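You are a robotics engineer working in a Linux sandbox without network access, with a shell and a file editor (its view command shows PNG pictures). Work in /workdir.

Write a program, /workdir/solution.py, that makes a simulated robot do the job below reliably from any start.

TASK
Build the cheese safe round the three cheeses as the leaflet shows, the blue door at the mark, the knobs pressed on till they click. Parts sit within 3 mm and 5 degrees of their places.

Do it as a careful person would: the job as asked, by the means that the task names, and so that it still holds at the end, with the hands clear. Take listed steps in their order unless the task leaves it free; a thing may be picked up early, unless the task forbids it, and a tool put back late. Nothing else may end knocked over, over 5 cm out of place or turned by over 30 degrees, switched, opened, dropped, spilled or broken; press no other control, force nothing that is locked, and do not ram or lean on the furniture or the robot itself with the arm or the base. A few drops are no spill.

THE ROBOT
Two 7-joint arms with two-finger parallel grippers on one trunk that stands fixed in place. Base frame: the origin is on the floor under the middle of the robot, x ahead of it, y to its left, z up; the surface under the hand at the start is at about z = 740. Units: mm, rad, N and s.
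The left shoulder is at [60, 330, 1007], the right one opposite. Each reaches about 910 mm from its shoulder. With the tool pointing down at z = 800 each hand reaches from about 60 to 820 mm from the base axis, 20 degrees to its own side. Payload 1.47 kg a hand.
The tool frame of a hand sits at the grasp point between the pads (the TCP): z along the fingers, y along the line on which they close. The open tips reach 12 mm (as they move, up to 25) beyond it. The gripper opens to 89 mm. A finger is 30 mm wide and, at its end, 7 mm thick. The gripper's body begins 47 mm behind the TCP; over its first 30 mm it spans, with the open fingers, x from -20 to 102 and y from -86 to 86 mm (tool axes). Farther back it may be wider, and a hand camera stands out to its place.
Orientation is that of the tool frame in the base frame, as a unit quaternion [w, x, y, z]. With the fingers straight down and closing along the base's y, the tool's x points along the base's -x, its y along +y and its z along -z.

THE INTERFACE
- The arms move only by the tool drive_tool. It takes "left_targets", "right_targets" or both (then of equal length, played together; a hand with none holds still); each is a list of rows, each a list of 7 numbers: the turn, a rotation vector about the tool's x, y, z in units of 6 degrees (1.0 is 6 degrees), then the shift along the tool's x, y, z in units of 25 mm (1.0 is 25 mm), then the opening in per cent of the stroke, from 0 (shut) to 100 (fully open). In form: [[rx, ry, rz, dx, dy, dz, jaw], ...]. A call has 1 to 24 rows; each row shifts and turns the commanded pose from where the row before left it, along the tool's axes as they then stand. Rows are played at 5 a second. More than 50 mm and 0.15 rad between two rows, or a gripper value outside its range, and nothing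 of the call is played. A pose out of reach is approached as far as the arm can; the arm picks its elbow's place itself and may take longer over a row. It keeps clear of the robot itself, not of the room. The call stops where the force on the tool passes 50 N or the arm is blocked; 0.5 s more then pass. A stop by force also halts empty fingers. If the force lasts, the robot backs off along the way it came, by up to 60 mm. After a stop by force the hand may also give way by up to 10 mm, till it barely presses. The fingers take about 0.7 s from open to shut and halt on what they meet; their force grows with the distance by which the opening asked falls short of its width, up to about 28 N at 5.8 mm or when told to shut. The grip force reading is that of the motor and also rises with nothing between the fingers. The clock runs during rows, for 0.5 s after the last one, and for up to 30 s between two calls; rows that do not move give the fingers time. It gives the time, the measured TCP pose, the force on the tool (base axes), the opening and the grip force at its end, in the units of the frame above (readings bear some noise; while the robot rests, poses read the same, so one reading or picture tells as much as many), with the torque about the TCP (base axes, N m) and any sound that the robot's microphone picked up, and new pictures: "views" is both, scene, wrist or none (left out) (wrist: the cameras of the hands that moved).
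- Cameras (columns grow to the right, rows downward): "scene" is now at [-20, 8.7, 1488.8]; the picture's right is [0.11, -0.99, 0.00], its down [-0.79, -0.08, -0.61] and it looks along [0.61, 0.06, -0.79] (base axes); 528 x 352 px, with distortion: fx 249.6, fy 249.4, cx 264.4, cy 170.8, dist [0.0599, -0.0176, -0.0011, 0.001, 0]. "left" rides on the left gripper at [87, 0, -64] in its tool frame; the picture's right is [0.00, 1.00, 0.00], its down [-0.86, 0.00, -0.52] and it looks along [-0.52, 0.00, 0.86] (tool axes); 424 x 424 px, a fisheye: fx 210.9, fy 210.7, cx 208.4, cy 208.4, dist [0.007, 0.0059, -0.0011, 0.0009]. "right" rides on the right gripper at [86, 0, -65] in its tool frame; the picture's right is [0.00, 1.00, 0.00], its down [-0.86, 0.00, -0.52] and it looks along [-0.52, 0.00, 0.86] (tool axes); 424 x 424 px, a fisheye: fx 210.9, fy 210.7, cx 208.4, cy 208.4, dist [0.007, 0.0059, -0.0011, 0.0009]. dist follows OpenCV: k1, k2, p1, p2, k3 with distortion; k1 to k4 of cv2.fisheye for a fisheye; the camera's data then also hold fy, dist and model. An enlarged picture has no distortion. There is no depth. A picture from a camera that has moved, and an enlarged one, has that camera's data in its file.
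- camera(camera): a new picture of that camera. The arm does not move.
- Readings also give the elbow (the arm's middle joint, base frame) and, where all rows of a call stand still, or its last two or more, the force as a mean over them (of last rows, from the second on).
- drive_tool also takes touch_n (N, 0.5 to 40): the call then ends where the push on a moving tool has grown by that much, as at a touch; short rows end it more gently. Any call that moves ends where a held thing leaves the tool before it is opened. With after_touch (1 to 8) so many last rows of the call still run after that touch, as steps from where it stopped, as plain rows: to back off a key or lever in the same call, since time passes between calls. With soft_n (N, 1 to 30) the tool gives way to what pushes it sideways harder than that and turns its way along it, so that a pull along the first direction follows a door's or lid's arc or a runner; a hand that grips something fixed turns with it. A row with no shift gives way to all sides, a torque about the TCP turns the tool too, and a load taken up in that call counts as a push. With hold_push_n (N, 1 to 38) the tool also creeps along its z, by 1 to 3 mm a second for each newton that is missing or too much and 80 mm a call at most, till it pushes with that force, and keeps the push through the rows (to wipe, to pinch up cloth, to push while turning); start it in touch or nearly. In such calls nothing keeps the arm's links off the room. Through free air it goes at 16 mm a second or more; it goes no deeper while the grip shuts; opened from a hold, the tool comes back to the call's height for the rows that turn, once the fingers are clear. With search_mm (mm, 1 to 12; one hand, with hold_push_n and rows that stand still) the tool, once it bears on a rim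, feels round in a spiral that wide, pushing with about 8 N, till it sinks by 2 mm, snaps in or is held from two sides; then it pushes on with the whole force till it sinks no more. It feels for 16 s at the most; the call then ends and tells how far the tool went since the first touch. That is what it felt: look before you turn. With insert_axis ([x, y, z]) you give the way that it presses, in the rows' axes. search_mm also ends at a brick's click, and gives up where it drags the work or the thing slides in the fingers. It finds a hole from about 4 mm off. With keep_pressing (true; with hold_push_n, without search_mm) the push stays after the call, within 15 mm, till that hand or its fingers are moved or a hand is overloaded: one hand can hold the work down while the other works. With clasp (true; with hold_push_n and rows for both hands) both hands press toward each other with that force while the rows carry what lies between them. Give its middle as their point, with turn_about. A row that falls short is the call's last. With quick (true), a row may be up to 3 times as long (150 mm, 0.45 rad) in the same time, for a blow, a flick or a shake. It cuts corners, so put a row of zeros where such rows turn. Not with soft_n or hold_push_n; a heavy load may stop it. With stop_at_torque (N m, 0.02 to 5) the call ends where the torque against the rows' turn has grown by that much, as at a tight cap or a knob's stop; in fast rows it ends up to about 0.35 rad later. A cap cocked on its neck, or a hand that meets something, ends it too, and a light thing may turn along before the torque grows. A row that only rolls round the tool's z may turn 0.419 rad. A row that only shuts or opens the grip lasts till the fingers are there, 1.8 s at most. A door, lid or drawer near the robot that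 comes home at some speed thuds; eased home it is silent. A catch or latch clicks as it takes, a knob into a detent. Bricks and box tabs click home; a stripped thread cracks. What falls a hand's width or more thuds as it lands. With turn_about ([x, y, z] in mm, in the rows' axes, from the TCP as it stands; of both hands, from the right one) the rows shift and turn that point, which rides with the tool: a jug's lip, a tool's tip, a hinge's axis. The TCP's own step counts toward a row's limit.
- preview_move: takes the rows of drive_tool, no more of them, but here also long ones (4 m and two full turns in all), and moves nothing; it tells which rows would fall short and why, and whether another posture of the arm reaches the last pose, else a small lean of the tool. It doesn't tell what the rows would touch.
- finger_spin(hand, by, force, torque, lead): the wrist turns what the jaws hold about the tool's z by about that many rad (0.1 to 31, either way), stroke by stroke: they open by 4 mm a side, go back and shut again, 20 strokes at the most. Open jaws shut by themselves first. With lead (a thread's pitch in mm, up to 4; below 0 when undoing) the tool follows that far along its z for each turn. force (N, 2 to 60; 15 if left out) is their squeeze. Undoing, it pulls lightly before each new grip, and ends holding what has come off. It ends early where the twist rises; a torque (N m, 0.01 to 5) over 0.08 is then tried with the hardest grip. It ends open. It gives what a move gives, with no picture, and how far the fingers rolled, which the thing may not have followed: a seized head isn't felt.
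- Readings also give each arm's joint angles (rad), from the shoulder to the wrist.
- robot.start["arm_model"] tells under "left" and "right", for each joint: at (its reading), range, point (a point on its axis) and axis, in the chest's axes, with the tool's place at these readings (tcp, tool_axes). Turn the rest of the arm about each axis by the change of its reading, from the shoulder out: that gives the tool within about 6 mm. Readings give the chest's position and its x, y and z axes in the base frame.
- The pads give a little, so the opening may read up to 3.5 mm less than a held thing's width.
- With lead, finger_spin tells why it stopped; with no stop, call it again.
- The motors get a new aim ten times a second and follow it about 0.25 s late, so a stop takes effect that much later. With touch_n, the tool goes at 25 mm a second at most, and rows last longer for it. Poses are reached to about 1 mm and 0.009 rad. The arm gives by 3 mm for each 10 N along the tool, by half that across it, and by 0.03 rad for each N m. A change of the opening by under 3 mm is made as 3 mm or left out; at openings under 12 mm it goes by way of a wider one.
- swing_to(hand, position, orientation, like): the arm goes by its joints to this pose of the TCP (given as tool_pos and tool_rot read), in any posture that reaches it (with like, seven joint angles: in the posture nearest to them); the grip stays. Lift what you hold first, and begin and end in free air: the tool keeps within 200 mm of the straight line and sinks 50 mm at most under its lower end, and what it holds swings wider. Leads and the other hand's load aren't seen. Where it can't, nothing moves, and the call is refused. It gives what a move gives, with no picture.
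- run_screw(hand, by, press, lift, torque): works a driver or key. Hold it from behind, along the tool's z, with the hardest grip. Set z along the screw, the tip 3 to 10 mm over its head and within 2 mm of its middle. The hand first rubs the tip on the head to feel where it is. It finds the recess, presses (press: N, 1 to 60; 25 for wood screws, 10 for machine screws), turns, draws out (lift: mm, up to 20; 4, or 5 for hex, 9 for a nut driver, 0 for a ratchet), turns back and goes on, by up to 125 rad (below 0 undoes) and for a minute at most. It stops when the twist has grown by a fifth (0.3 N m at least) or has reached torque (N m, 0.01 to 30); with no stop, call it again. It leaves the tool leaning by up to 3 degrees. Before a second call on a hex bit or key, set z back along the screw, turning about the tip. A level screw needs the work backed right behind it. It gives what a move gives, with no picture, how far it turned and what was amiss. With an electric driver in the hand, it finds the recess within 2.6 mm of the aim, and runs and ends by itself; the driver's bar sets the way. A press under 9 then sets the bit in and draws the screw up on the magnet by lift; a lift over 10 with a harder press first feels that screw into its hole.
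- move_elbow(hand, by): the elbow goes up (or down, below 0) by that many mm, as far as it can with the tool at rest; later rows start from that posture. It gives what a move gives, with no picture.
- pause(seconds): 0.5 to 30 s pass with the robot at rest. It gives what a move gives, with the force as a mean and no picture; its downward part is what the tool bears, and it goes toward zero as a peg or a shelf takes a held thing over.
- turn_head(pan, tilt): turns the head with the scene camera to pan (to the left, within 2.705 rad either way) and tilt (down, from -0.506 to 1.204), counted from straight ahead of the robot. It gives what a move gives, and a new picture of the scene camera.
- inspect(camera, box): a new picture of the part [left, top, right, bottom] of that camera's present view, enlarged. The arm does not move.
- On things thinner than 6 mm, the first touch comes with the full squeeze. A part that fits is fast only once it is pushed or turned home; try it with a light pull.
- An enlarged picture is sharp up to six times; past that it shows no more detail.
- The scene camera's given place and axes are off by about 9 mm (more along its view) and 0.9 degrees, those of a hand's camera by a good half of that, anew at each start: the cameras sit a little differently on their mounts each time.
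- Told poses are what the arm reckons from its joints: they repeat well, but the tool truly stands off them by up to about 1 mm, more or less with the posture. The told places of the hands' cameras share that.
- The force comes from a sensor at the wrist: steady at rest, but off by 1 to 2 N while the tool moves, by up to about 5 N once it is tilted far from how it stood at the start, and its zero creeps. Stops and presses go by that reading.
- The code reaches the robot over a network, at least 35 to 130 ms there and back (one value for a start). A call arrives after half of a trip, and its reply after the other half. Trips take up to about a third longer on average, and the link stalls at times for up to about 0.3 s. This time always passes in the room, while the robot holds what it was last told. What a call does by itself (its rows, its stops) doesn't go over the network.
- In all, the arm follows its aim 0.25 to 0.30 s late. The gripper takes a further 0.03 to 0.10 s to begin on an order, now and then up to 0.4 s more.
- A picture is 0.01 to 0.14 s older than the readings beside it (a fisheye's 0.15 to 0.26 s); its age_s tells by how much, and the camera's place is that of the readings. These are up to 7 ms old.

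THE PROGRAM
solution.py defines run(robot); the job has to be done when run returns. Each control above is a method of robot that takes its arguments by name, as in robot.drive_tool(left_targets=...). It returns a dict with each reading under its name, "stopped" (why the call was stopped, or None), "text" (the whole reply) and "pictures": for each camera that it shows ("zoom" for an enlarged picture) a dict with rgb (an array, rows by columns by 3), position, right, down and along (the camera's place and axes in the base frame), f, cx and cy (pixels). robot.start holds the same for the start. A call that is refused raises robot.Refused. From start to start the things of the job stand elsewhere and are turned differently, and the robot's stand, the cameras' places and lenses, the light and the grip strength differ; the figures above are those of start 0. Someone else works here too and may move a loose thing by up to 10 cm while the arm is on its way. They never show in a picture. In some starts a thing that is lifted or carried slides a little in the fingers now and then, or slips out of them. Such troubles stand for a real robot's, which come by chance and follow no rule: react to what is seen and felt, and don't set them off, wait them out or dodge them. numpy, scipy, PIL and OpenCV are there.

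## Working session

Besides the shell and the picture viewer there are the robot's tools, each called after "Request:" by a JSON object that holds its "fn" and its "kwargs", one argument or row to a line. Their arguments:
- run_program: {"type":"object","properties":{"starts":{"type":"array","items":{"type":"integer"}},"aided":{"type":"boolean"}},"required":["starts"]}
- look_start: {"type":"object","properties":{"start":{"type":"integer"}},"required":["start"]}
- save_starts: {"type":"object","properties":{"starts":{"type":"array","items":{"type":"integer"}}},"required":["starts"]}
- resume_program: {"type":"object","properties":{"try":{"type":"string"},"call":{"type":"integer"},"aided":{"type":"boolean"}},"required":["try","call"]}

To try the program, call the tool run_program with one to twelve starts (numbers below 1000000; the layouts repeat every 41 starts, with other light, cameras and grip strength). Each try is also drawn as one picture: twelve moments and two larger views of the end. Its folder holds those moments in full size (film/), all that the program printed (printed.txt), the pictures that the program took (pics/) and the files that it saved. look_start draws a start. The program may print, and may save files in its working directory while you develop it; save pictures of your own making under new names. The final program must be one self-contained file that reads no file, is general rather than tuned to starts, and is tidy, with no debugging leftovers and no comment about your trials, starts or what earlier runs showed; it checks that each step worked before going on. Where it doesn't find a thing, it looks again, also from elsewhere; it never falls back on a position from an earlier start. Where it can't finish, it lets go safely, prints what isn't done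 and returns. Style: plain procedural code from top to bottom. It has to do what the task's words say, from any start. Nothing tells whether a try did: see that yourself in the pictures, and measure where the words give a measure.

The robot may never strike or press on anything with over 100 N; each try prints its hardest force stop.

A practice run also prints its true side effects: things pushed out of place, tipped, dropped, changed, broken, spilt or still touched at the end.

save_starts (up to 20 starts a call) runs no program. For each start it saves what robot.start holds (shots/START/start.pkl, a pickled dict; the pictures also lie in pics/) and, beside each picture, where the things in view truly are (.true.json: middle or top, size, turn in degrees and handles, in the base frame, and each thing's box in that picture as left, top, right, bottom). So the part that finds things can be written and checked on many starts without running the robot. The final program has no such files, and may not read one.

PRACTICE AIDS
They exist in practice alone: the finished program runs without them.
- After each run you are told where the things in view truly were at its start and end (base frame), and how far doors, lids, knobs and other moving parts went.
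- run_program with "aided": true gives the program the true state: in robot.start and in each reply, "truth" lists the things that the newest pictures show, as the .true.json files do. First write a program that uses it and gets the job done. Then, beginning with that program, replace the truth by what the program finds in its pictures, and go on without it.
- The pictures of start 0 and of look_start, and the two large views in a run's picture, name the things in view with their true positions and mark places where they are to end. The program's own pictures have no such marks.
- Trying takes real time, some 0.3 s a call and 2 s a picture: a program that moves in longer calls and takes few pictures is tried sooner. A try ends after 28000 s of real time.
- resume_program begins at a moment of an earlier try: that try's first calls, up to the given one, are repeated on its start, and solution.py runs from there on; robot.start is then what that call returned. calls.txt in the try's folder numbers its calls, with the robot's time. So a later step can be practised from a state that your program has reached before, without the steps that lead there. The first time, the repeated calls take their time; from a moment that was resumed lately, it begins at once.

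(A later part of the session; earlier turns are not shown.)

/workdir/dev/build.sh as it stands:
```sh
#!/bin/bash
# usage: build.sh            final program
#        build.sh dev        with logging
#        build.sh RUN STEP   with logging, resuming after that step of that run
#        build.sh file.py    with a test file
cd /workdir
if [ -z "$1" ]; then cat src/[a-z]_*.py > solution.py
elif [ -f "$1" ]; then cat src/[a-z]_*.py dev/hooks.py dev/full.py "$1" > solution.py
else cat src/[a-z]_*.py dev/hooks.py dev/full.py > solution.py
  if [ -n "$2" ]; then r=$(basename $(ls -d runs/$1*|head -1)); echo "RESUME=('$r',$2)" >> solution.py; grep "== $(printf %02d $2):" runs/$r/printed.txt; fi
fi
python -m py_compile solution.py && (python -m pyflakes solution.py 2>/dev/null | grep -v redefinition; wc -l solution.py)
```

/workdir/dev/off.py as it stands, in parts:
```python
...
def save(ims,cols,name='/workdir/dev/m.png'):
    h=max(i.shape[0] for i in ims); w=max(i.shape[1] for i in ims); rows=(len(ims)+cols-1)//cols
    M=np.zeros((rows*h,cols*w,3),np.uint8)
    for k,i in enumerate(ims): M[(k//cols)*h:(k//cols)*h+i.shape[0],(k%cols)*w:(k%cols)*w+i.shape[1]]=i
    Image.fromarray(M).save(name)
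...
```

View /workdir/dev/m.png

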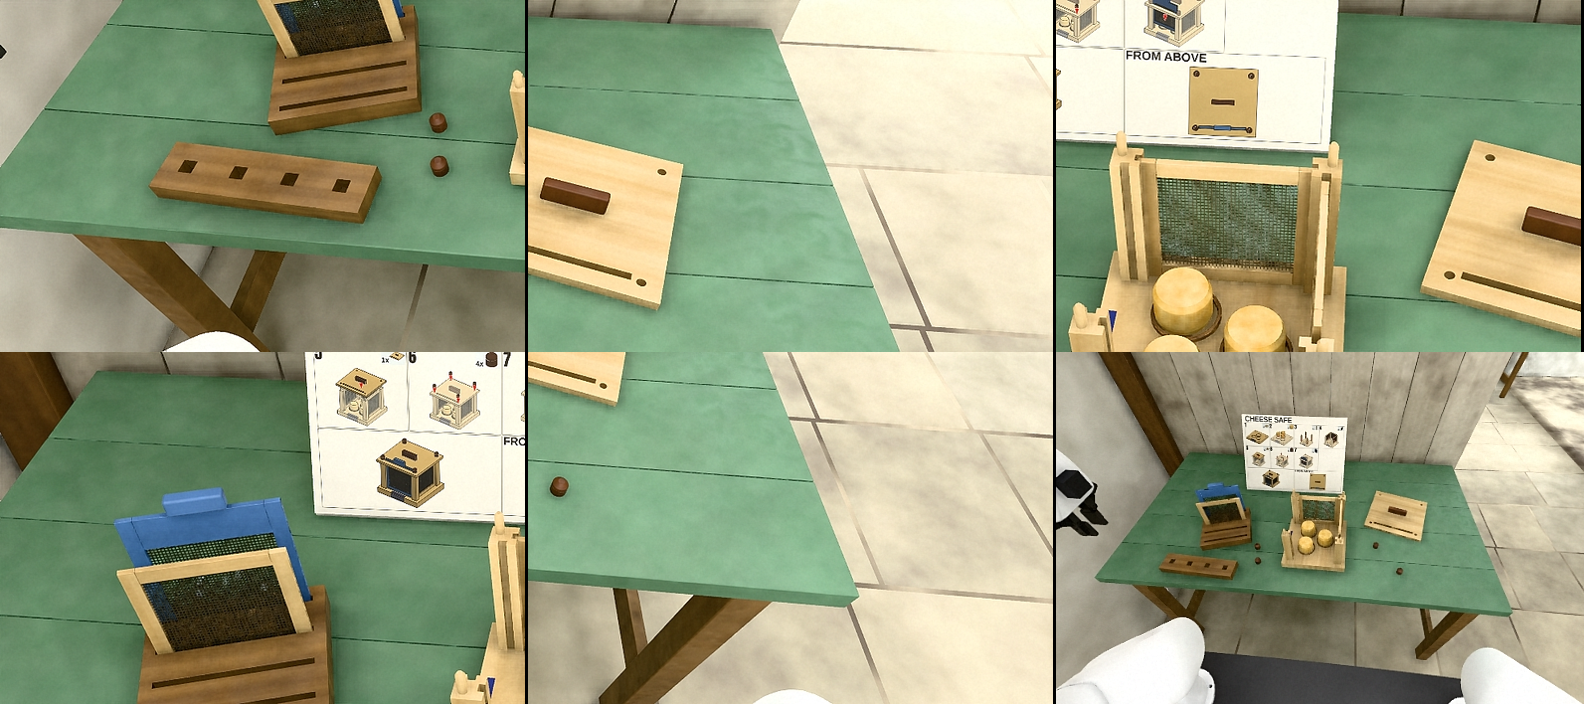

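```bash
cd /workdir; python - <<'EOF'
from PIL import Image
import glob, numpy as np
M=Image.new('RGB',(4*400,3*300))
for k,s in enumerate(range(100,112)):
    im=Image.open(sorted(glob.glob(f'runs/054_start{s}/film/*.png'))[-1]).convert('RGB'); w,h=im.size
    M.paste(im.crop((int(w*.12),int(h*.12),int(w*.78),int(h*.78))).resize((400,300),Image.LANCZOS),((k%4)*400,(k//4)*300))
M.save('dev/m.png'); print(w,h)
D={100:(540,58,-79,461,43),101:(508,19,-5,501,-60),102:(532,110,90,611,109),103:(541,69,180,540,149),104:(539,79,-90,458,79),105:(491,-39,165,511,39),106:(529,39,0,529,-41),107:(538,70,-91,458,71),108:(541,80,179,544,160),109:(501,-90,90,581,-90),110:(551,100,-91,470,101),111:(500,30,9,513,-50)}
for s,(x,y,a,u,v) in D.items():
    a=np.radians(a); print(s,np.round([u-x-80*np.sin(a),v-y+80*np.cos(a)],1),end='; ')
EOF
```

```text
640 400
100 [-0.5  0.3]; 101 [-0.   0.7]; 102 [-1. -1.]; 103 [-1.  0.]; 104 [-1.  0.]; 105 [-0.7  0.7]; 106 [0. 0.]; 107 [-0.  -0.4]; 108 [1.6 0. ]; 109 [0. 0.]; 110 [-1.  -0.4]; 111 [ 0.5 -1. ]; 
```

View /workdir/dev/m.png

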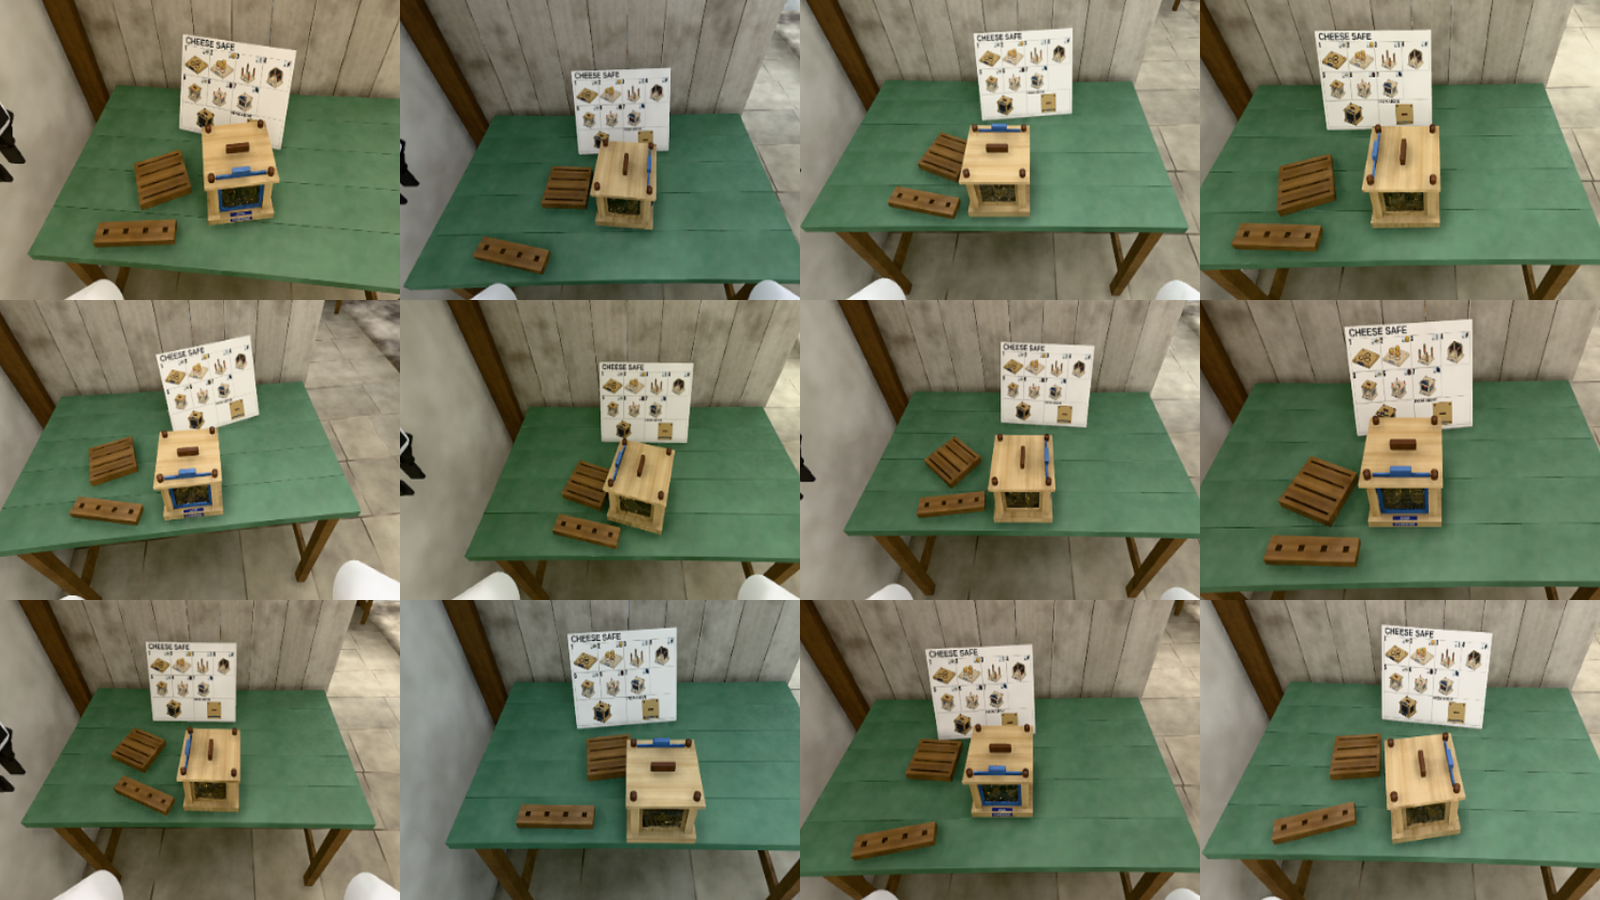

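```bash
cd /workdir && dev/build.sh dev
```

```text
2131 solution.py
```

Request:
{"fn": "run_program", "kwargs": {
  "starts": [112,113,114,115,116,117,118,119,120,121,122,123]
}}

```text
start 112: the program ran to its end; ended at 963 s after 612 calls; force stops 0; side effects: none; picture: runs/056_start112/film.png
truly, at the start (base frame, mm): cheese safe base middle [641.0, 101.0, 757.0], turned -166.0 degrees; small round cheese middle [457.0, -89.0, 758.0], turned -166.0 degrees; small round cheese middle [453.0, -195.0, 758.0], turned -14.0 degrees; small round cheese middle [449.0, -400.0, 758.0], turned 68.0 degrees; grooved post middle [452.0, 414.0, 831.0], turned -90.0 degrees; grooved post middle [452.0, 354.0, 831.0], turned -90.0 degrees; grooved post middle [452.0, 294.0, 831.0], turned 90.0 degrees; grooved post middle [453.0, 234.0, 831.0], turned 0.0 degrees; gauze panel middle [595.0, 357.0, 810.0], turned -70.0 degrees; gauze panel middle [634.0, 371.0, 810.0], turned -70.0 degrees; gauze panel middle [673.0, 386.0, 810.0], turned -70.0 degrees; sliding door panel middle [715.0, 401.0, 829.0], turned -70.0 degrees; cheese safe roof middle [652.0, -286.0, 757.0], turned 131.0 degrees; post knob middle [429.0, 42.0, 750.0], turned 32.0 degrees; post knob middle [394.0, 153.0, 750.0], turned 22.0 degrees; post knob middle [442.0, 100.0, 750.0], turned -159.0 degrees
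truly, at the end (base frame, mm): cheese safe base middle [550.0, 71.0, 757.0], turned -166.0 degrees; small round cheese middle [558.0, 41.0, 788.0], turned -167.0 degrees; small round cheese middle [509.0, 93.0, 788.0], turned 36.0 degrees; grooved post middle [648.0, 13.0, 837.0], turned 104.0 degrees; grooved post middle [608.0, 168.0, 837.0], turned -165.0 degrees; grooved post middle [453.0, 129.0, 838.0], turned -76.0 degrees; grooved post middle [492.0, -26.0, 837.0], turned 14.0 degrees; gauze panel middle [628.0, 90.0, 834.0], turned -76.0 degrees; gauze panel middle [569.0, -6.0, 834.0], turned 14.0 degrees; gauze panel middle [473.0, 51.0, 834.0], turned -76.0 degrees; sliding door panel middle [531.0, 149.0, 853.0], turned -166.0 degrees; cheese safe roof middle [551.0, 71.0, 917.0], turned -166.0 degrees; post knob middle [489.0, -31.0, 921.0], turned 33.0 degrees; post knob middle [652.0, 10.0, 921.0], turned -7.0 degrees; post knob middle [448.0, 132.0, 921.0], turned -153.0 degrees; post knob middle [611.0, 173.0, 921.0], turned -173.0 degrees
....................................................................................................................................................................................................................................................................................................................................................................................................................................................................
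.......................................................................................................................................................................................................................................................................................................................................................................................................................................................................................................................................................................................................................................................................................................................................................................................................................................................................................................................................................................................................................................
.......................................................................................................................................................................................................................................................................................................................................................................................................................................................................................................................................................................................................................................................................................................................................................................................................................................................................................................................................................................................................................................
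== end 963.0 real 1843 fitted 16 troubles None

start 113: the program ran to its end; ended at 1033 s after 656 calls; force stops 0; side effects: none; picture: runs/056_start113/film.png
truly, at the start (base frame, mm): cheese safe base middle [592.0, -51.0, 757.0], turned 51.0 degrees; small round cheese middle [362.0, -285.0, 758.0], turned -142.0 degrees; small round cheese middle [383.0, -378.0, 758.0], turned 37.0 degrees; small round cheese middle [367.0, -506.0, 758.0], turned 85.0 degrees; grooved post middle [366.0, 416.0, 831.0], turned -65.0 degrees; grooved post middle [391.0, 362.0, 831.0], turned -65.0 degrees; grooved post middle [417.0, 307.0, 831.0], turned 115.0 degrees; grooved post middle [443.0, 253.0, 831.0], turned 25.0 degrees; gauze panel middle [531.0, 292.0, 810.0], turned -101.0 degrees; gauze panel middle [572.0, 284.0, 810.0], turned -101.0 degrees; gauze panel middle [613.0, 276.0, 810.0], turned -101.0 degrees; sliding door panel middle [656.0, 268.0, 829.0], turned -101.0 degrees; cheese safe roof middle [602.0, -419.0, 757.0], turned -166.0 degrees; post knob middle [404.0, 104.0, 750.0], turned 149.0 degrees; post knob middle [384.0, 25.0, 750.0], turned 25.0 degrees; post knob middle [374.0, -47.0, 750.0], turned -61.0 degrees
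truly, at the end (base frame, mm): cheese safe base middle [491.0, 31.0, 757.0], turned 90.0 degrees; small round cheese middle [523.0, -4.0, 788.0], turned -142.0 degrees; small round cheese middle [522.0, 67.0, 788.0], turned 37.0 degrees; small round cheese middle [460.0, 31.0, 788.0], turned 85.0 degrees; grooved post middle [570.0, -49.0, 837.0], turned 90.0 degrees; grooved post middle [571.0, 111.0, 837.0], turned 180.0 degrees; grooved post middle [411.0, 112.0, 837.0], turned -90.0 degrees; grooved post middle [410.0, -48.0, 837.0], turned 0.0 degrees; gauze panel middle [491.0, -49.0, 834.0], turned 180.0 degrees; gauze panel middle [491.0, 112.0, 834.0], turned 180.0 degrees; gauze panel middle [410.0, 32.0, 834.0], turned -90.0 degrees; sliding door panel middle [570.0, 30.0, 853.0], turned -90.0 degrees; cheese safe roof middle [491.0, 31.0, 917.0], turned 90.0 degrees; post knob middle [574.0, -53.0, 921.0], turned 128.0 degrees; post knob middle [406.0, 116.0, 921.0], turned 25.0 degrees; post knob middle [575.0, 115.0, 921.0], turned -15.0 degrees
.........................................................................................................................................................................................................................................................................................................................................................................................................................
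.......................................................................................................................................................................................................................................................................................................................................................................................................................................................................................................................................................................................................................................................................................................................................................................................................................................................................................................................................................................................................................................
.......................................................................................................................................................................................................................................................................................................................................................................................................................................................................................................................................................................................................................................................................................................................................................................................................................................................................................................................................................................................................................................
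== end 1032.5 real 1903 fitted 16 troubles [(491, 'the knob slipped out of the fingers')]

start 114: the program ran to its end; ended at 898 s after 582 calls; force stops 0; side effects: none; picture: runs/056_start114/film.png
truly, at the start (base frame, mm): cheese safe base middle [664.0, 17.0, 757.0], turned 94.0 degrees; small round cheese middle [428.0, -232.0, 758.0], turned 50.0 degrees; small round cheese middle [472.0, -392.0, 758.0], turned 47.0 degrees; small round cheese middle [534.0, -489.0, 758.0], turned 142.0 degrees; grooved post middle [493.0, 414.0, 831.0], turned -79.0 degrees; grooved post middle [505.0, 355.0, 831.0], turned -79.0 degrees; grooved post middle [517.0, 296.0, 831.0], turned 101.0 degrees; grooved post middle [528.0, 237.0, 831.0], turned 11.0 degrees; gauze panel middle [642.0, 305.0, 810.0], turned -106.0 degrees; gauze panel middle [683.0, 293.0, 810.0], turned -106.0 degrees; gauze panel middle [723.0, 282.0, 810.0], turned -106.0 degrees; sliding door panel middle [765.0, 269.0, 829.0], turned -106.0 degrees; cheese safe roof middle [680.0, -238.0, 757.0], turned -176.0 degrees; post knob middle [452.0, 49.0, 750.0], turned 170.0 degrees; post knob middle [406.0, -77.0, 750.0], turned 34.0 degrees; post knob middle [399.0, -1.0, 750.0], turned 13.0 degrees
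truly, at the end (base frame, mm): cheese safe base middle [550.0, 50.0, 757.0], turned 93.0 degrees; small round cheese middle [585.0, 16.0, 788.0], turned 53.0 degrees; small round cheese middle [580.0, 89.0, 788.0], turned 50.0 degrees; small round cheese middle [520.0, 48.0, 788.0], turned 130.0 degrees; grooved post middle [635.0, -25.0, 838.0], turned 95.0 degrees; grooved post middle [625.0, 135.0, 837.0], turned -178.0 degrees; grooved post middle [466.0, 125.0, 838.0], turned -86.0 degrees; grooved post middle [475.0, -35.0, 837.0], turned 3.0 degrees; gauze panel middle [555.0, -30.0, 834.0], turned 3.0 degrees; gauze panel middle [470.0, 45.0, 834.0], turned -87.0 degrees; sliding door panel middle [630.0, 54.0, 853.0], turned 93.0 degrees; cheese safe roof middle [551.0, 50.0, 917.0], turned 93.0 degrees; post knob middle [629.0, 139.0, 921.0], turned 171.0 degrees; post knob middle [462.0, 129.0, 921.0], turned 24.0 degrees; post knob middle [471.0, -39.0, 921.0], turned -31.0 degrees; post knob middle [639.0, -29.0, 921.0], turned 113.0 degrees
....................................................................................................................................................................................................................................................................................................................................................................................................................................................................
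.......................................................................................................................................................................................................................................................................................................................................................................................................................................................................................................................................................................................................................................................................................................................................................................................................................................................................................................................................................................................................................................
.......................................................................................................................................................................................................................................................................................................................................................................................................................................................................................................................................................................................................................................................................................................................................................................................................................................................................................................................................................................................................................................
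== end 898.4 real 1838 fitted 16 troubles None

start 115: the program ran to its end; ended at 1040 s after 697 calls; force stops 0; side effects: none; picture: runs/056_start115/film.png
truly, at the start (base frame, mm): cheese safe base middle [599.0, 110.0, 757.0], turned -168.0 degrees; small round cheese middle [403.0, -11.0, 758.0], turned -94.0 degrees; small round cheese middle [367.0, -168.0, 758.0], turned 62.0 degrees; small round cheese middle [380.0, -359.0, 758.0], turned -84.0 degrees; grooved post middle [466.0, 572.0, 831.0], turned -91.0 degrees; grooved post middle [466.0, 512.0, 831.0], turned -91.0 degrees; grooved post middle [465.0, 452.0, 831.0], turned 89.0 degrees; grooved post middle [464.0, 392.0, 831.0], turned -1.0 degrees; gauze panel middle [584.0, 416.0, 810.0], turned -119.0 degrees; gauze panel middle [621.0, 396.0, 810.0], turned -119.0 degrees; gauze panel middle [658.0, 375.0, 810.0], turned -119.0 degrees; sliding door panel middle [697.0, 354.0, 829.0], turned -119.0 degrees; cheese safe roof middle [588.0, -232.0, 757.0], turned -140.0 degrees; post knob middle [414.0, 233.0, 750.0], turned -57.0 degrees; post knob middle [377.0, 180.0, 750.0], turned 7.0 degrees; post knob middle [389.0, 114.0, 750.0], turned 137.0 degrees
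truly, at the end (base frame, mm): cheese safe base middle [529.0, 60.0, 757.0], turned -134.0 degrees; grooved post middle [643.0, 61.0, 837.0], turned 135.0 degrees; grooved post middle [529.0, 173.0, 837.0], turned -135.0 degrees; grooved post middle [416.0, 59.0, 837.0], turned -45.0 degrees; grooved post middle [531.0, -53.0, 837.0], turned 45.0 degrees; gauze panel middle [587.0, 4.0, 834.0], turned -135.0 degrees; gauze panel middle [473.0, 2.0, 834.0], turned 135.0 degrees; sliding door panel middle [473.0, 117.0, 853.0], turned -135.0 degrees; cheese safe roof middle [529.0, 60.0, 917.0], turned -135.0 degrees; post knob middle [531.0, -59.0, 921.0], turned -60.0 degrees; post knob middle [649.0, 61.0, 921.0], turned 4.0 degrees; post knob middle [529.0, 179.0, 921.0], turned 139.0 degrees; post knob middle [410.0, 59.0, 921.0], turned 21.0 degrees; post holder middle [465.0, 482.0, 752.0], turned -91.0 degrees
..................................................................................................................................................................................................................................................................................................................................................................................................................
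.......................................................................................................................................................................................................................................................................................................................................................................................................................................................................................................................................................................................................................................................................................................................................................................................................................................................................................................................................................................................................................................
.......................................................................................................................................................................................................................................................................................................................................................................................................................................................................................................................................................................................................................................................................................................................................................................................................................................................................................................................................................................................................................................
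== end 1039.7 real 2015 fitted 16 troubles [(461, 'the second corner does not find its groove')]

start 116: the program ran to its end; ended at 1009 s after 653 calls; force stops 0; side effects: none; picture: runs/056_start116/film.png
truly, at the start (base frame, mm): cheese safe base middle [780.0, -2.0, 757.0], turned -77.0 degrees; small round cheese middle [564.0, -227.0, 758.0], turned 56.0 degrees; small round cheese middle [564.0, -319.0, 758.0], turned -74.0 degrees; small round cheese middle [650.0, -570.0, 758.0], turned -8.0 degrees; grooved post middle [554.0, 361.0, 831.0], turned -79.0 degrees; grooved post middle [565.0, 302.0, 831.0], turned -79.0 degrees; grooved post middle [577.0, 243.0, 831.0], turned 101.0 degrees; grooved post middle [588.0, 184.0, 831.0], turned 11.0 degrees; gauze panel middle [701.0, 254.0, 810.0], turned -65.0 degrees; gauze panel middle [739.0, 272.0, 810.0], turned -65.0 degrees; gauze panel middle [777.0, 290.0, 810.0], turned -65.0 degrees; sliding door panel middle [817.0, 308.0, 829.0], turned -65.0 degrees; cheese safe roof middle [758.0, -338.0, 757.0], turned 103.0 degrees; post knob middle [569.0, 35.0, 750.0], turned -7.0 degrees; post knob middle [612.0, 31.0, 750.0], turned -105.0 degrees; post knob middle [601.0, -122.0, 750.0], turned -44.0 degrees
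truly, at the end (base frame, mm): cheese safe base middle [598.0, 9.0, 757.0], turned 0.0 degrees; small round cheese middle [635.0, -21.0, 788.0], turned 42.0 degrees; small round cheese middle [562.0, -22.0, 788.0], turned -73.0 degrees; small round cheese middle [599.0, 42.0, 788.0], turned 37.0 degrees; grooved post middle [518.0, 89.0, 837.0], turned -90.0 degrees; grooved post middle [518.0, -71.0, 837.0], turned 0.0 degrees; grooved post middle [678.0, -71.0, 837.0], turned 90.0 degrees; gauze panel middle [678.0, 9.0, 834.0], turned -90.0 degrees; gauze panel middle [518.0, 9.0, 834.0], turned -90.0 degrees; sliding door panel middle [598.0, -71.0, 853.0], turned 180.0 degrees; cheese safe roof middle [598.0, 9.0, 917.0], turned 0.0 degrees; post knob middle [514.0, -75.0, 921.0], turned 101.0 degrees; post knob middle [682.0, -75.0, 921.0], turned -158.0 degrees; post knob middle [514.0, 93.0, 921.0], turned -66.0 degrees; post knob middle [682.0, 93.0, 921.0], turned -114.0 degrees
..........................................................................................................................................................................................................................................................................................................................................................................................................................
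.......................................................................................................................................................................................................................................................................................................................................................................................................................................................................................................................................................................................................................................................................................................................................................................................................................................................................................................................................................................................................................................
.......................................................................................................................................................................................................................................................................................................................................................................................................................................................................................................................................................................................................................................................................................................................................................................................................................................................................................................................................................................................................................................
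== end 1009.3 real 1980 fitted 16 troubles [(42, 'the knob slipped out of the fingers')]

start 117: the program ran to its end; ended at 954 s after 604 calls; force stops 0; side effects: none; picture: runs/056_start117/film.png
truly, at the start (base frame, mm): cheese safe base middle [674.0, -117.0, 757.0], turned -99.0 degrees; small round cheese middle [458.0, -288.0, 758.0], turned 6.0 degrees; small round cheese middle [461.0, -366.0, 758.0], turned -93.0 degrees; small round cheese middle [468.0, -441.0, 758.0], turned -174.0 degrees; grooved post middle [498.0, 258.0, 831.0], turned -86.0 degrees; grooved post middle [502.0, 199.0, 831.0], turned -86.0 degrees; grooved post middle [506.0, 139.0, 831.0], turned 94.0 degrees; grooved post middle [510.0, 79.0, 831.0], turned 4.0 degrees; gauze panel middle [622.0, 138.0, 810.0], turned -90.0 degrees; gauze panel middle [664.0, 138.0, 810.0], turned -90.0 degrees; gauze panel middle [706.0, 138.0, 810.0], turned -90.0 degrees; sliding door panel middle [750.0, 138.0, 829.0], turned -90.0 degrees; cheese safe roof middle [635.0, -394.0, 757.0], turned -173.0 degrees; post knob middle [504.0, -140.0, 750.0], turned 99.0 degrees; post knob middle [482.0, -22.0, 750.0], turned 70.0 degrees; post knob middle [461.0, -155.0, 750.0], turned 41.0 degrees
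truly, at the end (base frame, mm): cheese safe base middle [528.0, -90.0, 757.0], turned -90.0 degrees; small round cheese middle [561.0, -89.0, 788.0], turned 6.0 degrees; small round cheese middle [498.0, -126.0, 788.0], turned -93.0 degrees; small round cheese middle [498.0, -53.0, 788.0], turned -129.0 degrees; grooved post middle [449.0, -10.0, 837.0], turned -91.0 degrees; grooved post middle [448.0, -170.0, 837.0], turned 0.0 degrees; grooved post middle [609.0, -171.0, 837.0], turned 90.0 degrees; gauze panel middle [529.0, -170.0, 834.0], turned 0.0 degrees; gauze panel middle [609.0, -91.0, 834.0], turned 89.0 degrees; sliding door panel middle [448.0, -90.0, 853.0], turned -90.0 degrees; cheese safe roof middle [528.0, -91.0, 917.0], turned -90.0 degrees; post knob middle [613.0, -175.0, 921.0], turned 2.0 degrees; post knob middle [445.0, -6.0, 921.0], turned 64.0 degrees; post knob middle [613.0, -6.0, 921.0], turned 10.0 degrees; post knob middle [444.0, -174.0, 921.0], turned 64.0 degrees
....................................................................................................................................................................................................................................................................................................................................................................................................................................................................
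.......................................................................................................................................................................................................................................................................................................................................................................................................................................................................................................................................................................................................................................................................................................................................................................................................................................................................................................................................................................................................................................
.......................................................................................................................................................................................................................................................................................................................................................................................................................................................................................................................................................................................................................................................................................................................................................................................................................................................................................................................................................................................................................................
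== end 953.7 real 1826 fitted 16 troubles None

start 118: the program ran to its end; ended at 934 s after 597 calls; force stops 0; side effects: none; picture: runs/056_start118/film.png
truly, at the start (base frame, mm): cheese safe base middle [680.0, 20.0, 757.0], turned -78.0 degrees; small round cheese middle [673.0, -193.0, 758.0], turned 117.0 degrees; small round cheese middle [518.0, -155.0, 758.0], turned -160.0 degrees; small round cheese middle [508.0, -265.0, 758.0], turned -117.0 degrees; grooved post middle [458.0, 432.0, 831.0], turned -86.0 degrees; grooved post middle [462.0, 372.0, 831.0], turned -86.0 degrees; grooved post middle [466.0, 312.0, 831.0], turned 94.0 degrees; grooved post middle [470.0, 252.0, 831.0], turned 4.0 degrees; gauze panel middle [573.0, 293.0, 810.0], turned -96.0 degrees; gauze panel middle [614.0, 288.0, 810.0], turned -96.0 degrees; gauze panel middle [656.0, 284.0, 810.0], turned -96.0 degrees; sliding door panel middle [700.0, 279.0, 829.0], turned -96.0 degrees; cheese safe roof middle [757.0, -390.0, 757.0], turned 74.0 degrees; post knob middle [495.0, 81.0, 750.0], turned 47.0 degrees; post knob middle [476.0, 39.0, 750.0], turned -125.0 degrees; post knob middle [510.0, -87.0, 750.0], turned -124.0 degrees
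truly, at the end (base frame, mm): cheese safe base middle [529.0, 50.0, 757.0], turned -90.0 degrees; small round cheese middle [498.0, 13.0, 788.0], turned 117.0 degrees; small round cheese middle [562.0, 50.0, 788.0], turned -160.0 degrees; small round cheese middle [498.0, 86.0, 788.0], turned -162.0 degrees; grooved post middle [609.0, -30.0, 837.0], turned 90.0 degrees; grooved post middle [449.0, 131.0, 837.0], turned -90.0 degrees; grooved post middle [448.0, -29.0, 837.0], turned -1.0 degrees; gauze panel middle [609.0, 50.0, 834.0], turned -90.0 degrees; gauze panel middle [529.0, -29.0, 834.0], turned 0.0 degrees; sliding door panel middle [449.0, 51.0, 853.0], turned -90.0 degrees; cheese safe roof middle [529.0, 50.0, 917.0], turned -90.0 degrees; post knob middle [444.0, -33.0, 921.0], turned 47.0 degrees; post knob middle [445.0, 135.0, 921.0], turned -129.0 degrees; post knob middle [614.0, 134.0, 921.0], turned -149.0 degrees; post knob middle [613.0, -34.0, 921.0], turned -159.0 degrees; post holder middle [463.0, 342.0, 752.0], turned -86.0 degrees
....................................................................................................................................................................................................................................................................................................................................................................................................................................................................
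.......................................................................................................................................................................................................................................................................................................................................................................................................................................................................................................................................................................................................................................................................................................................................................................................................................................................................................................................................................................................................................................
.......................................................................................................................................................................................................................................................................................................................................................................................................................................................................................................................................................................................................................................................................................................................................................................................................................................................................................................................................................................................................................................
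== end 933.5 real 1796 fitted 16 troubles None

start 119: the program ran to its end; ended at 1010 s after 642 calls; force stops 0; side effects: none; picture: runs/056_start119/film.png
truly, at the start (base frame, mm): cheese safe base middle [702.0, -141.0, 757.0], turned 123.0 degrees; small round cheese middle [473.0, -270.0, 758.0], turned 22.0 degrees; small round cheese middle [492.0, -372.0, 758.0], turned 99.0 degrees; small round cheese middle [467.0, -484.0, 758.0], turned 3.0 degrees; grooved post middle [482.0, 324.0, 831.0], turned -81.0 degrees; grooved post middle [492.0, 264.0, 831.0], turned -81.0 degrees; grooved post middle [502.0, 205.0, 831.0], turned 99.0 degrees; grooved post middle [511.0, 146.0, 831.0], turned 9.0 degrees; gauze panel middle [650.0, 196.0, 810.0], turned -102.0 degrees; gauze panel middle [691.0, 188.0, 810.0], turned -102.0 degrees; gauze panel middle [732.0, 179.0, 810.0], turned -102.0 degrees; sliding door panel middle [775.0, 170.0, 829.0], turned -102.0 degrees; cheese safe roof middle [689.0, -507.0, 757.0], turned -32.0 degrees; post knob middle [527.0, -52.0, 750.0], turned 154.0 degrees; post knob middle [524.0, -116.0, 750.0], turned -135.0 degrees; post knob middle [471.0, -122.0, 750.0], turned -62.0 degrees
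truly, at the end (base frame, mm): cheese safe base middle [531.0, -31.0, 757.0], turned 90.0 degrees; small round cheese middle [560.0, -68.0, 788.0], turned 22.0 degrees; small round cheese middle [500.0, -31.0, 788.0], turned 155.0 degrees; small round cheese middle [562.0, 5.0, 788.0], turned 36.0 degrees; grooved post middle [611.0, 49.0, 837.0], turned 180.0 degrees; grooved post middle [451.0, 49.0, 837.0], turned -90.0 degrees; grooved post middle [450.0, -111.0, 837.0], turned 0.0 degrees; grooved post middle [611.0, -111.0, 837.0], turned 90.0 degrees; gauze panel middle [531.0, -111.0, 834.0], turned 0.0 degrees; gauze panel middle [532.0, 49.0, 834.0], turned 180.0 degrees; gauze panel middle [451.0, -31.0, 834.0], turned -90.0 degrees; sliding door panel middle [611.0, -31.0, 853.0], turned -90.0 degrees; cheese safe roof middle [531.0, -31.0, 917.0], turned 90.0 degrees; post knob middle [446.0, 53.0, 921.0], turned 21.0 degrees; post knob middle [446.0, -115.0, 921.0], turned -128.0 degrees; post knob middle [615.0, -115.0, 921.0], turned -144.0 degrees
.........................................................................................................................................................................................................................................................................................................................................................................................................................
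.......................................................................................................................................................................................................................................................................................................................................................................................................................................................................................................................................................................................................................................................................................................................................................................................................................................................................................................................................................................................................................................
.......................................................................................................................................................................................................................................................................................................................................................................................................................................................................................................................................................................................................................................................................................................................................................................................................................................................................................................................................................................................................................................
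== end 1010.4 real 1896 fitted 16 troubles [(545, 'the knob slipped out of the fingers')]

start 120: the program ran to its end; ended at 953 s after 599 calls; force stops 0; side effects: none; picture: runs/056_start120/film.png
truly, at the start (base frame, mm): cheese safe base middle [593.0, 29.0, 757.0], turned -82.0 degrees; small round cheese middle [363.0, -177.0, 758.0], turned -24.0 degrees; small round cheese middle [417.0, -267.0, 758.0], turned -11.0 degrees; small round cheese middle [411.0, -368.0, 758.0], turned -15.0 degrees; grooved post middle [379.0, 437.0, 831.0], turned -93.0 degrees; grooved post middle [377.0, 377.0, 831.0], turned -93.0 degrees; grooved post middle [374.0, 317.0, 831.0], turned 87.0 degrees; grooved post middle [371.0, 257.0, 831.0], turned -3.0 degrees; gauze panel middle [484.0, 412.0, 810.0], turned -115.0 degrees; gauze panel middle [522.0, 394.0, 810.0], turned -115.0 degrees; gauze panel middle [559.0, 376.0, 810.0], turned -115.0 degrees; sliding door panel middle [599.0, 358.0, 829.0], turned -115.0 degrees; cheese safe roof middle [595.0, -245.0, 757.0], turned 171.0 degrees; post knob middle [580.0, 217.0, 750.0], turned -82.0 degrees; post knob middle [392.0, 93.0, 750.0], turned -50.0 degrees; post knob middle [371.0, 35.0, 750.0], turned 170.0 degrees
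truly, at the end (base frame, mm): cheese safe base middle [508.0, 21.0, 757.0], turned -91.0 degrees; small round cheese middle [541.0, 21.0, 788.0], turned -24.0 degrees; small round cheese middle [477.0, -15.0, 788.0], turned -12.0 degrees; small round cheese middle [477.0, 59.0, 788.0], turned 44.0 degrees; grooved post middle [588.0, -60.0, 837.0], turned 90.0 degrees; grooved post middle [429.0, 102.0, 837.0], turned -90.0 degrees; grooved post middle [428.0, -59.0, 837.0], turned 0.0 degrees; gauze panel middle [588.0, 20.0, 834.0], turned -91.0 degrees; gauze panel middle [508.0, -59.0, 834.0], turned 180.0 degrees; gauze panel middle [510.0, 101.0, 834.0], turned 180.0 degrees; sliding door panel middle [428.0, 21.0, 853.0], turned 90.0 degrees; cheese safe roof middle [508.0, 21.0, 917.0], turned -91.0 degrees; post knob middle [425.0, 106.0, 921.0], turned -99.0 degrees; post knob middle [424.0, -63.0, 921.0], turned -55.0 degrees; post knob middle [592.0, -64.0, 921.0], turned 79.0 degrees; post knob middle [593.0, 104.0, 921.0], turned 21.0 degrees
....................................................................................................................................................................................................................................................................................................................................................................................................................................................................
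.......................................................................................................................................................................................................................................................................................................................................................................................................................................................................................................................................................................................................................................................................................................................................................................................................................................................................................................................................................................................................................................
.......................................................................................................................................................................................................................................................................................................................................................................................................................................................................................................................................................................................................................................................................................................................................................................................................................................................................................................................................................................................................................................
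== end 952.8 real 1947 fitted 16 troubles None

start 121: the program ran to its end; ended at 878 s after 562 calls; force stops 0; side effects: none; picture: runs/056_start121/film.png
truly, at the start (base frame, mm): cheese safe base middle [565.0, 87.0, 757.0], turned 86.0 degrees; small round cheese middle [303.0, -154.0, 758.0], turned 74.0 degrees; small round cheese middle [376.0, -220.0, 758.0], turned 177.0 degrees; small round cheese middle [478.0, -376.0, 758.0], turned 23.0 degrees; grooved post middle [317.0, 494.0, 831.0], turned -74.0 degrees; grooved post middle [333.0, 436.0, 831.0], turned -74.0 degrees; grooved post middle [350.0, 379.0, 831.0], turned 106.0 degrees; grooved post middle [366.0, 321.0, 831.0], turned 16.0 degrees; gauze panel middle [548.0, 331.0, 810.0], turned -94.0 degrees; gauze panel middle [590.0, 328.0, 810.0], turned -94.0 degrees; gauze panel middle [632.0, 325.0, 810.0], turned -94.0 degrees; sliding door panel middle [676.0, 322.0, 829.0], turned -94.0 degrees; cheese safe roof middle [544.0, -195.0, 757.0], turned 170.0 degrees; post knob middle [292.0, 200.0, 750.0], turned -163.0 degrees; post knob middle [377.0, 116.0, 750.0], turned -69.0 degrees; post knob middle [336.0, 60.0, 750.0], turned -114.0 degrees
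truly, at the end (base frame, mm): cheese safe base middle [531.0, 100.0, 757.0], turned 86.0 degrees; small round cheese middle [561.0, 61.0, 788.0], turned 70.0 degrees; small round cheese middle [566.0, 134.0, 788.0], turned -172.0 degrees; small round cheese middle [501.0, 102.0, 788.0], turned 3.0 degrees; grooved post middle [606.0, 15.0, 838.0], turned 87.0 degrees; grooved post middle [616.0, 174.0, 837.0], turned 176.0 degrees; grooved post middle [456.0, 184.0, 838.0], turned -94.0 degrees; grooved post middle [446.0, 25.0, 837.0], turned -4.0 degrees; gauze panel middle [526.0, 20.0, 834.0], turned -4.0 degrees; gauze panel middle [452.0, 105.0, 834.0], turned -94.0 degrees; sliding door panel middle [611.0, 94.0, 853.0], turned -94.0 degrees; cheese safe roof middle [532.0, 99.0, 917.0], turned 86.0 degrees; post knob middle [620.0, 178.0, 921.0], turned -168.0 degrees; post knob middle [453.0, 189.0, 921.0], turned -2.0 degrees; post knob middle [442.0, 21.0, 921.0], turned -112.0 degrees; post knob middle [609.0, 10.0, 921.0], turned -162.0 degrees
....................................................................................................................................................................................................................................................................................................................................................................................................................................................................
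.......................................................................................................................................................................................................................................................................................................................................................................................................................................................................................................................................................................................................................................................................................................................................................................................................................................................................................................................................................................................................................................
.......................................................................................................................................................................................................................................................................................................................................................................................................................................................................................................................................................................................................................................................................................................................................................................................................................................................................................................................................................................................................................................
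== end 877.8 real 1790 fitted 16 troubles None

start 122: the program ran to its end; ended at 1035 s after 637 calls; force stops 0; side effects: none; picture: runs/056_start122/film.png
truly, at the start (base frame, mm): cheese safe base middle [672.0, -23.0, 757.0], turned 177.0 degrees; small round cheese middle [534.0, -238.0, 758.0], turned 36.0 degrees; small round cheese middle [448.0, -285.0, 758.0], turned 53.0 degrees; small round cheese middle [550.0, -345.0, 758.0], turned 22.0 degrees; grooved post middle [516.0, 477.0, 831.0], turned -84.0 degrees; grooved post middle [522.0, 417.0, 831.0], turned -84.0 degrees; grooved post middle [528.0, 357.0, 831.0], turned 96.0 degrees; grooved post middle [535.0, 298.0, 831.0], turned 6.0 degrees; gauze panel middle [676.0, 261.0, 810.0], turned -110.0 degrees; gauze panel middle [715.0, 246.0, 810.0], turned -110.0 degrees; gauze panel middle [755.0, 232.0, 810.0], turned -110.0 degrees; sliding door panel middle [796.0, 217.0, 829.0], turned -110.0 degrees; cheese safe roof middle [808.0, -316.0, 757.0], turned 115.0 degrees; post knob middle [436.0, 145.0, 750.0], turned 47.0 degrees; post knob middle [475.0, 58.0, 750.0], turned -93.0 degrees; post knob middle [498.0, -24.0, 750.0], turned 45.0 degrees
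truly, at the end (base frame, mm): cheese safe base middle [529.0, 41.0, 757.0], turned 180.0 degrees; small round cheese middle [530.0, 9.0, 788.0], turned 39.0 degrees; small round cheese middle [566.0, 73.0, 788.0], turned 53.0 degrees; small round cheese middle [494.0, 73.0, 788.0], turned -24.0 degrees; grooved post middle [609.0, -40.0, 837.0], turned 90.0 degrees; grooved post middle [610.0, 121.0, 837.0], turned -180.0 degrees; grooved post middle [449.0, 121.0, 838.0], turned -91.0 degrees; grooved post middle [449.0, -38.0, 837.0], turned -1.0 degrees; gauze panel middle [609.0, 41.0, 834.0], turned -90.0 degrees; gauze panel middle [530.0, -39.0, 834.0], turned 0.0 degrees; gauze panel middle [449.0, 41.0, 834.0], turned -90.0 degrees; sliding door panel middle [529.0, 121.0, 853.0], turned 180.0 degrees; cheese safe roof middle [529.0, 41.0, 917.0], turned 180.0 degrees; post knob middle [614.0, 125.0, 921.0], turned 45.0 degrees; post knob middle [446.0, 125.0, 921.0], turned -100.0 degrees; post knob middle [445.0, -42.0, 921.0], turned 26.0 degrees
...................................................................................................................................................................................................................................................................................................................................................................................................................
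.......................................................................................................................................................................................................................................................................................................................................................................................................................................................................................................................................................................................................................................................................................................................................................................................................................................................................................................................................................................................................................................
.......................................................................................................................................................................................................................................................................................................................................................................................................................................................................................................................................................................................................................................................................................................................................................................................................................................................................................................................................................................................................................................
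== end 1034.5 real 1983 fitted 16 troubles [(585, 'the first corner does not find its groove')]

start 123: the program ran to its end; ended at 994 s after 615 calls; force stops 0; side effects: none; picture: runs/056_start123/film.png
truly, at the start (base frame, mm): cheese safe base middle [722.0, -12.0, 757.0], turned 105.0 degrees; small round cheese middle [464.0, -150.0, 758.0], turned 167.0 degrees; small round cheese middle [502.0, -291.0, 758.0], turned -84.0 degrees; small round cheese middle [472.0, -370.0, 758.0], turned -168.0 degrees; grooved post middle [523.0, 276.0, 831.0], turned -91.0 degrees; grooved post middle [522.0, 216.0, 831.0], turned -91.0 degrees; grooved post middle [521.0, 156.0, 831.0], turned 89.0 degrees; grooved post middle [520.0, 96.0, 831.0], turned -1.0 degrees; gauze panel middle [688.0, 324.0, 810.0], turned -127.0 degrees; gauze panel middle [722.0, 299.0, 810.0], turned -127.0 degrees; gauze panel middle [755.0, 273.0, 810.0], turned -127.0 degrees; sliding door panel middle [790.0, 247.0, 829.0], turned -127.0 degrees; cheese safe roof middle [755.0, -371.0, 757.0], turned -164.0 degrees; post knob middle [538.0, -17.0, 750.0], turned 158.0 degrees; post knob middle [433.0, 140.0, 750.0], turned 163.0 degrees; post knob middle [539.0, -70.0, 750.0], turned 62.0 degrees
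truly, at the end (base frame, mm): cheese safe base middle [531.0, -69.0, 757.0], turned 90.0 degrees; small round cheese middle [563.0, -32.0, 788.0], turned 138.0 degrees; small round cheese middle [563.0, -104.0, 788.0], turned -83.0 degrees; small round cheese middle [500.0, -69.0, 788.0], turned 162.0 degrees; grooved post middle [451.0, -149.0, 838.0], turned 0.0 degrees; grooved post middle [451.0, 11.0, 837.0], turned -90.0 degrees; grooved post middle [611.0, 11.0, 838.0], turned -180.0 degrees; grooved post middle [611.0, -149.0, 837.0], turned 92.0 degrees; gauze panel middle [531.0, -149.0, 834.0], turned -180.0 degrees; gauze panel middle [450.0, -69.0, 834.0], turned -90.0 degrees; sliding door panel middle [611.0, -70.0, 853.0], turned 90.0 degrees; cheese safe roof middle [531.0, -69.0, 917.0], turned 90.0 degrees; post knob middle [615.0, -153.0, 921.0], turned -172.0 degrees; post knob middle [447.0, -154.0, 921.0], turned 160.0 degrees; post knob middle [447.0, 15.0, 921.0], turned 40.0 degrees; post knob middle [615.0, 16.0, 921.0], turned -175.0 degrees
....................................................................................................................................................................................................................................................................................................................................................................................................................................................................
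.......................................................................................................................................................................................................................................................................................................................................................................................................................................................................................................................................................................................................................................................................................................................................................................................................................................................................................................................................................................................................................................
.......................................................................................................................................................................................................................................................................................................................................................................................................................................................................................................................................................................................................................................................................................................................................................................................................................................................................................................................................................................................................................................
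== end 994.2 real 1861 fitted 16 troubles None
```

```bash
cd /workdir && dev/build.sh && cmp solution.py dev/solution_054.py && echo same_as_054; cat dev/log.sh; grep -v "fit#" runs/056_start115/printed.txt | grep -v '^\.\.\.' | awk '/step 12/,/step 13/' | cut -c1-170 | head -70
```

```text
2002 solution.py
same_as_054
#!/bin/bash
# log.sh RUN from to  (steps)
r=$(ls -d /workdir/runs/$1*|head -1)
awk -v a="## step $(printf %02d $2)" -v b="## step $(printf %02d $(($3+1)))" 'index($0,a)==1{p=1} index($0,b)==1{p=0} p' $r/printed.txt | grep -v '^\.\.\.\.' | sed -E 's/ +/ /g; s/\[ /[/g; s/ \]/]/g; s/-0\. /0 /g; s/0\. /0 /g' | cut -c1-${W:-170}
## step 12 install panel
  [343] grasp cost 12.0 left panel 3 at [658.92 375.08 746.  ] tilt 7
  [351] set_jaw t=583.2 ['left', 0.0] ->  pos [679.8 414.1 862.7] F [-0.5  0.4  2.9] w 6.0 g 27.4 
  [355] head#295 panel 3 slid [-0.61  0.18 -0.72  0.06  0.07 -0.38] merit 0.99 
  [358] edge#296 panel 3 slid [ 0.04 -0.25 -0.    0.02  0.    0.03] merit 0.83 
  mouth [  0.22   0.02 130.    -0.    -0.    -0.15] half 72.81
  [369] settle t=610.9 ['left'] ->  pos [ 501.5  -23.9 1029.6] F [ 0.2  0.  -0.3] w 6.0 g 27.2 miss [-0.15  0.38 -0.3 ] rot [ 0.26 -0.08  0.16]
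  [379] dip t=619.7 ['left', 10.0] -> True pos [ 501.6  -24.  1019.2] F [ 0.4 -0.1 -0.4] w 6.0 g 26.8 
  [381] settle t=621.5 ['left'] ->  pos [ 499.4  -24.8 1018.7] F [ 0.2 -0.1 -0.5] w 6.0 g 26.9 miss [ 0.49 -0.32 -0.06] rot [-0.24 -0.16  0.11]
  [389] edge#302 panel 3 slid [ 0.08  0.49 -0.   -0.14  0.   -0.62] merit 0.80 
  [389] dip t=627.9 ['left', 10.0] -> False pos [ 499.2  -24.8 1017.2] F [ 0.2 -0.1 -0.7] w 6.0 g 26.8 
  [395] settle t=633.4 ['left'] ->  pos [ 499.   -22.7 1017.9] F [ 0.3 -0.1 -0.3] w 6.0 g 27.0 miss [0.16 0.18 0.66] rot [-0.15 -0.05  0.03]
  [403] edge#303 panel 3 slid [ 0.01 -0.63  0.   -0.05  0.    0.5 ] merit 0.67 
  [403] dip t=639.9 ['left', 10.0] -> False pos [ 498.9  -22.5 1016.8] F [ 0.2 -0.2 -0.4] w 6.0 g 26.9 
  [407] settle t=643.6 ['left'] ->  pos [ 498.2  -23.3 1018.4] F [ 0.3  0.  -0.4] w 6.0 g 26.6 miss [-0.44  0.16  0.12] rot [-0.05 -0.05 -0.14]
  [416] edge#304 panel 3 slid [ 0.01 -0.17 -0.    0.01 -0.   -0.01] merit 0.67 
  [416] dip t=651.0 ['left', 10.0] -> False pos [ 498.6  -23.5 1016.5] F [ 0.2 -0.1 -0.4] w 6.0 g 26.4 
  [419] settle t=653.8 ['left'] ->  pos [ 499.4  -21.7 1018.4] F [ 0.  -0.1 -0.3] w 6.0 g 27.0 miss [-0.05  0.2  -0.05] rot [ 0.39  0.27 -0.11]
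  [427] edge#305 panel 3 slid [-0.08  0.61 -0.    0.1  -0.   -0.09] merit 0.69 
  [427] dip t=660.4 ['left', 10.0] -> False pos [ 499.6  -21.6 1017.6] F [ 0.3 -0.1 -0.4] w 6.0 g 27.6 
  [432] settle t=665.0 ['left'] ->  pos [ 497.8  -23.8 1019.2] F [ 0.3  0.1 -0.4] w 6.0 g 27.1 miss [-0.4   0.35 -0.69] rot [-0.21 -0.05  0.52]
  [441] edge#306 panel 3 slid [ 0.15 -0.08  0.   -0.05  0.    0.04] merit 0.70 
  [441] dip t=672.5 ['left', 10.0] -> False pos [ 498.7  -23.9 1017.9] F [ 0.1 -0.2 -0.5] w 6.0 g 27.3 
  [442] settle t=673.6 ['left'] ->  pos [ 499.6  -21.6 1018.9] F [ 0.1 -0.2 -0.4] w 6.0 g 27.3 miss [-0.44  0.07 -0.41] rot [-0.05 -0.   -0.27]
  [450] edge#307 panel 3 slid [ 0.22  0.05  0.    0.17 -0.   -0.28] merit 0.76 
  [450] dip t=680.0 ['left', 10.0] -> False pos [ 499.6  -22.  1018. ] F [ 0.2 -0.2 -0.4] w 6.0 g 27.7 
  [452] settle t=682.0 ['left'] ->  pos [ 498.7  -21.7 1018.9] F [ 0.2 -0.4 -0.6] w 6.0 g 27.8 miss [ 0.01  0.24 -0.16] rot [ 0.17 -0.34  0.  ]
  [461] edge#308 panel 3 slid [ 0.06 -0.25 -0.   -0.08  0.    0.25] merit 0.69 
  [461] dip t=689.4 ['left', 10.0] -> False pos [ 498.8  -22.2 1017. ] F [ 0.3 -0.1 -0.3] w 6.0 g 26.8 
!! [461] t=689.4 TROUBLE ('the second corner does not find its groove',) in thread < slide_home < put_panel < install < persist < persist
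Mishap: the second corner does not find its groove.
  [464] head#309 panel 3 slid [-0.48 -0.25  1.29  0.21  3.16 -0.33] merit 0.96 
  [467] edge#310 panel 3 slid [ 0.12 -0.22 -0.   -0.08  0.   -0.01] merit 0.94 
  mouth [  0.08  -0.09 130.    -0.     0.    -0.12] half 72.88
  [472] settle t=706.6 ['left'] ->  pos [ 500.3  -26.2 1030.1] F [ 0.1 -0.2 -0.5] w 6.0 g 27.0 miss [ 0.17 -0.35  0.05] rot [-0.31 -0.31 -0.17]
  [482] dip t=715.5 ['left', 10.0] -> True pos [ 499.5  -26.3 1020.3] F [ 0.4 -0.3 -0.3] w 6.0 g 26.6 
  [485] settle t=718.1 ['left'] ->  pos [ 499.6  -23.9 1020.2] F [ 0.3 -0.1 -0.4] w 6.0 g 26.9 miss [ 0.34 -0.31 -0.37] rot [ 0.03 -0.04 -0.13]
  [495] dip t=727.0 ['left', 10.0] -> True pos [ 499.6  -23.  1010.3] F [ 0.5 -0.4 -0.7] w 6.0 g 27.2 
  [498] lower t=736.3 ['left', 12.0] -> 0.0 pos [506.5 -30.5 887.9] F [0.1 0.1 0.4] w 6.0 g 26.8 
  [499] set_jaw t=737.4 ['left', 22.0] ->  pos [506.4 -30.5 887.8] F [ 0.5 -0.4 -0.1] w 22.0 g 0.2 
  [501] set_jaw t=740.1 ['left', 0.0] ->  pos [506.2 -30.  939.4] F [ 0.5 -0.4 -0.3] w 0.0 g 22.7 
  [502] drive_tool t=742.1 stopped=stopped in row 5 (left hand): the force on the tool changed by as much as was asked; the commanded pose now lies on the row's line, as 
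  [502] pushed: lowest 897.9 F [0.1 0.  0.8] tilt 10
  [504] set_jaw t=744.2 ['left', 22.0] ->  pos [506.  -30.2 944.2] F [ 0.6 -0.2 -0.2] w 22.0 g 0.0 
== 12: call 506 t=745.4 real 1470 q [0.5  0.54 0.26]
## step 13 install_roof
```

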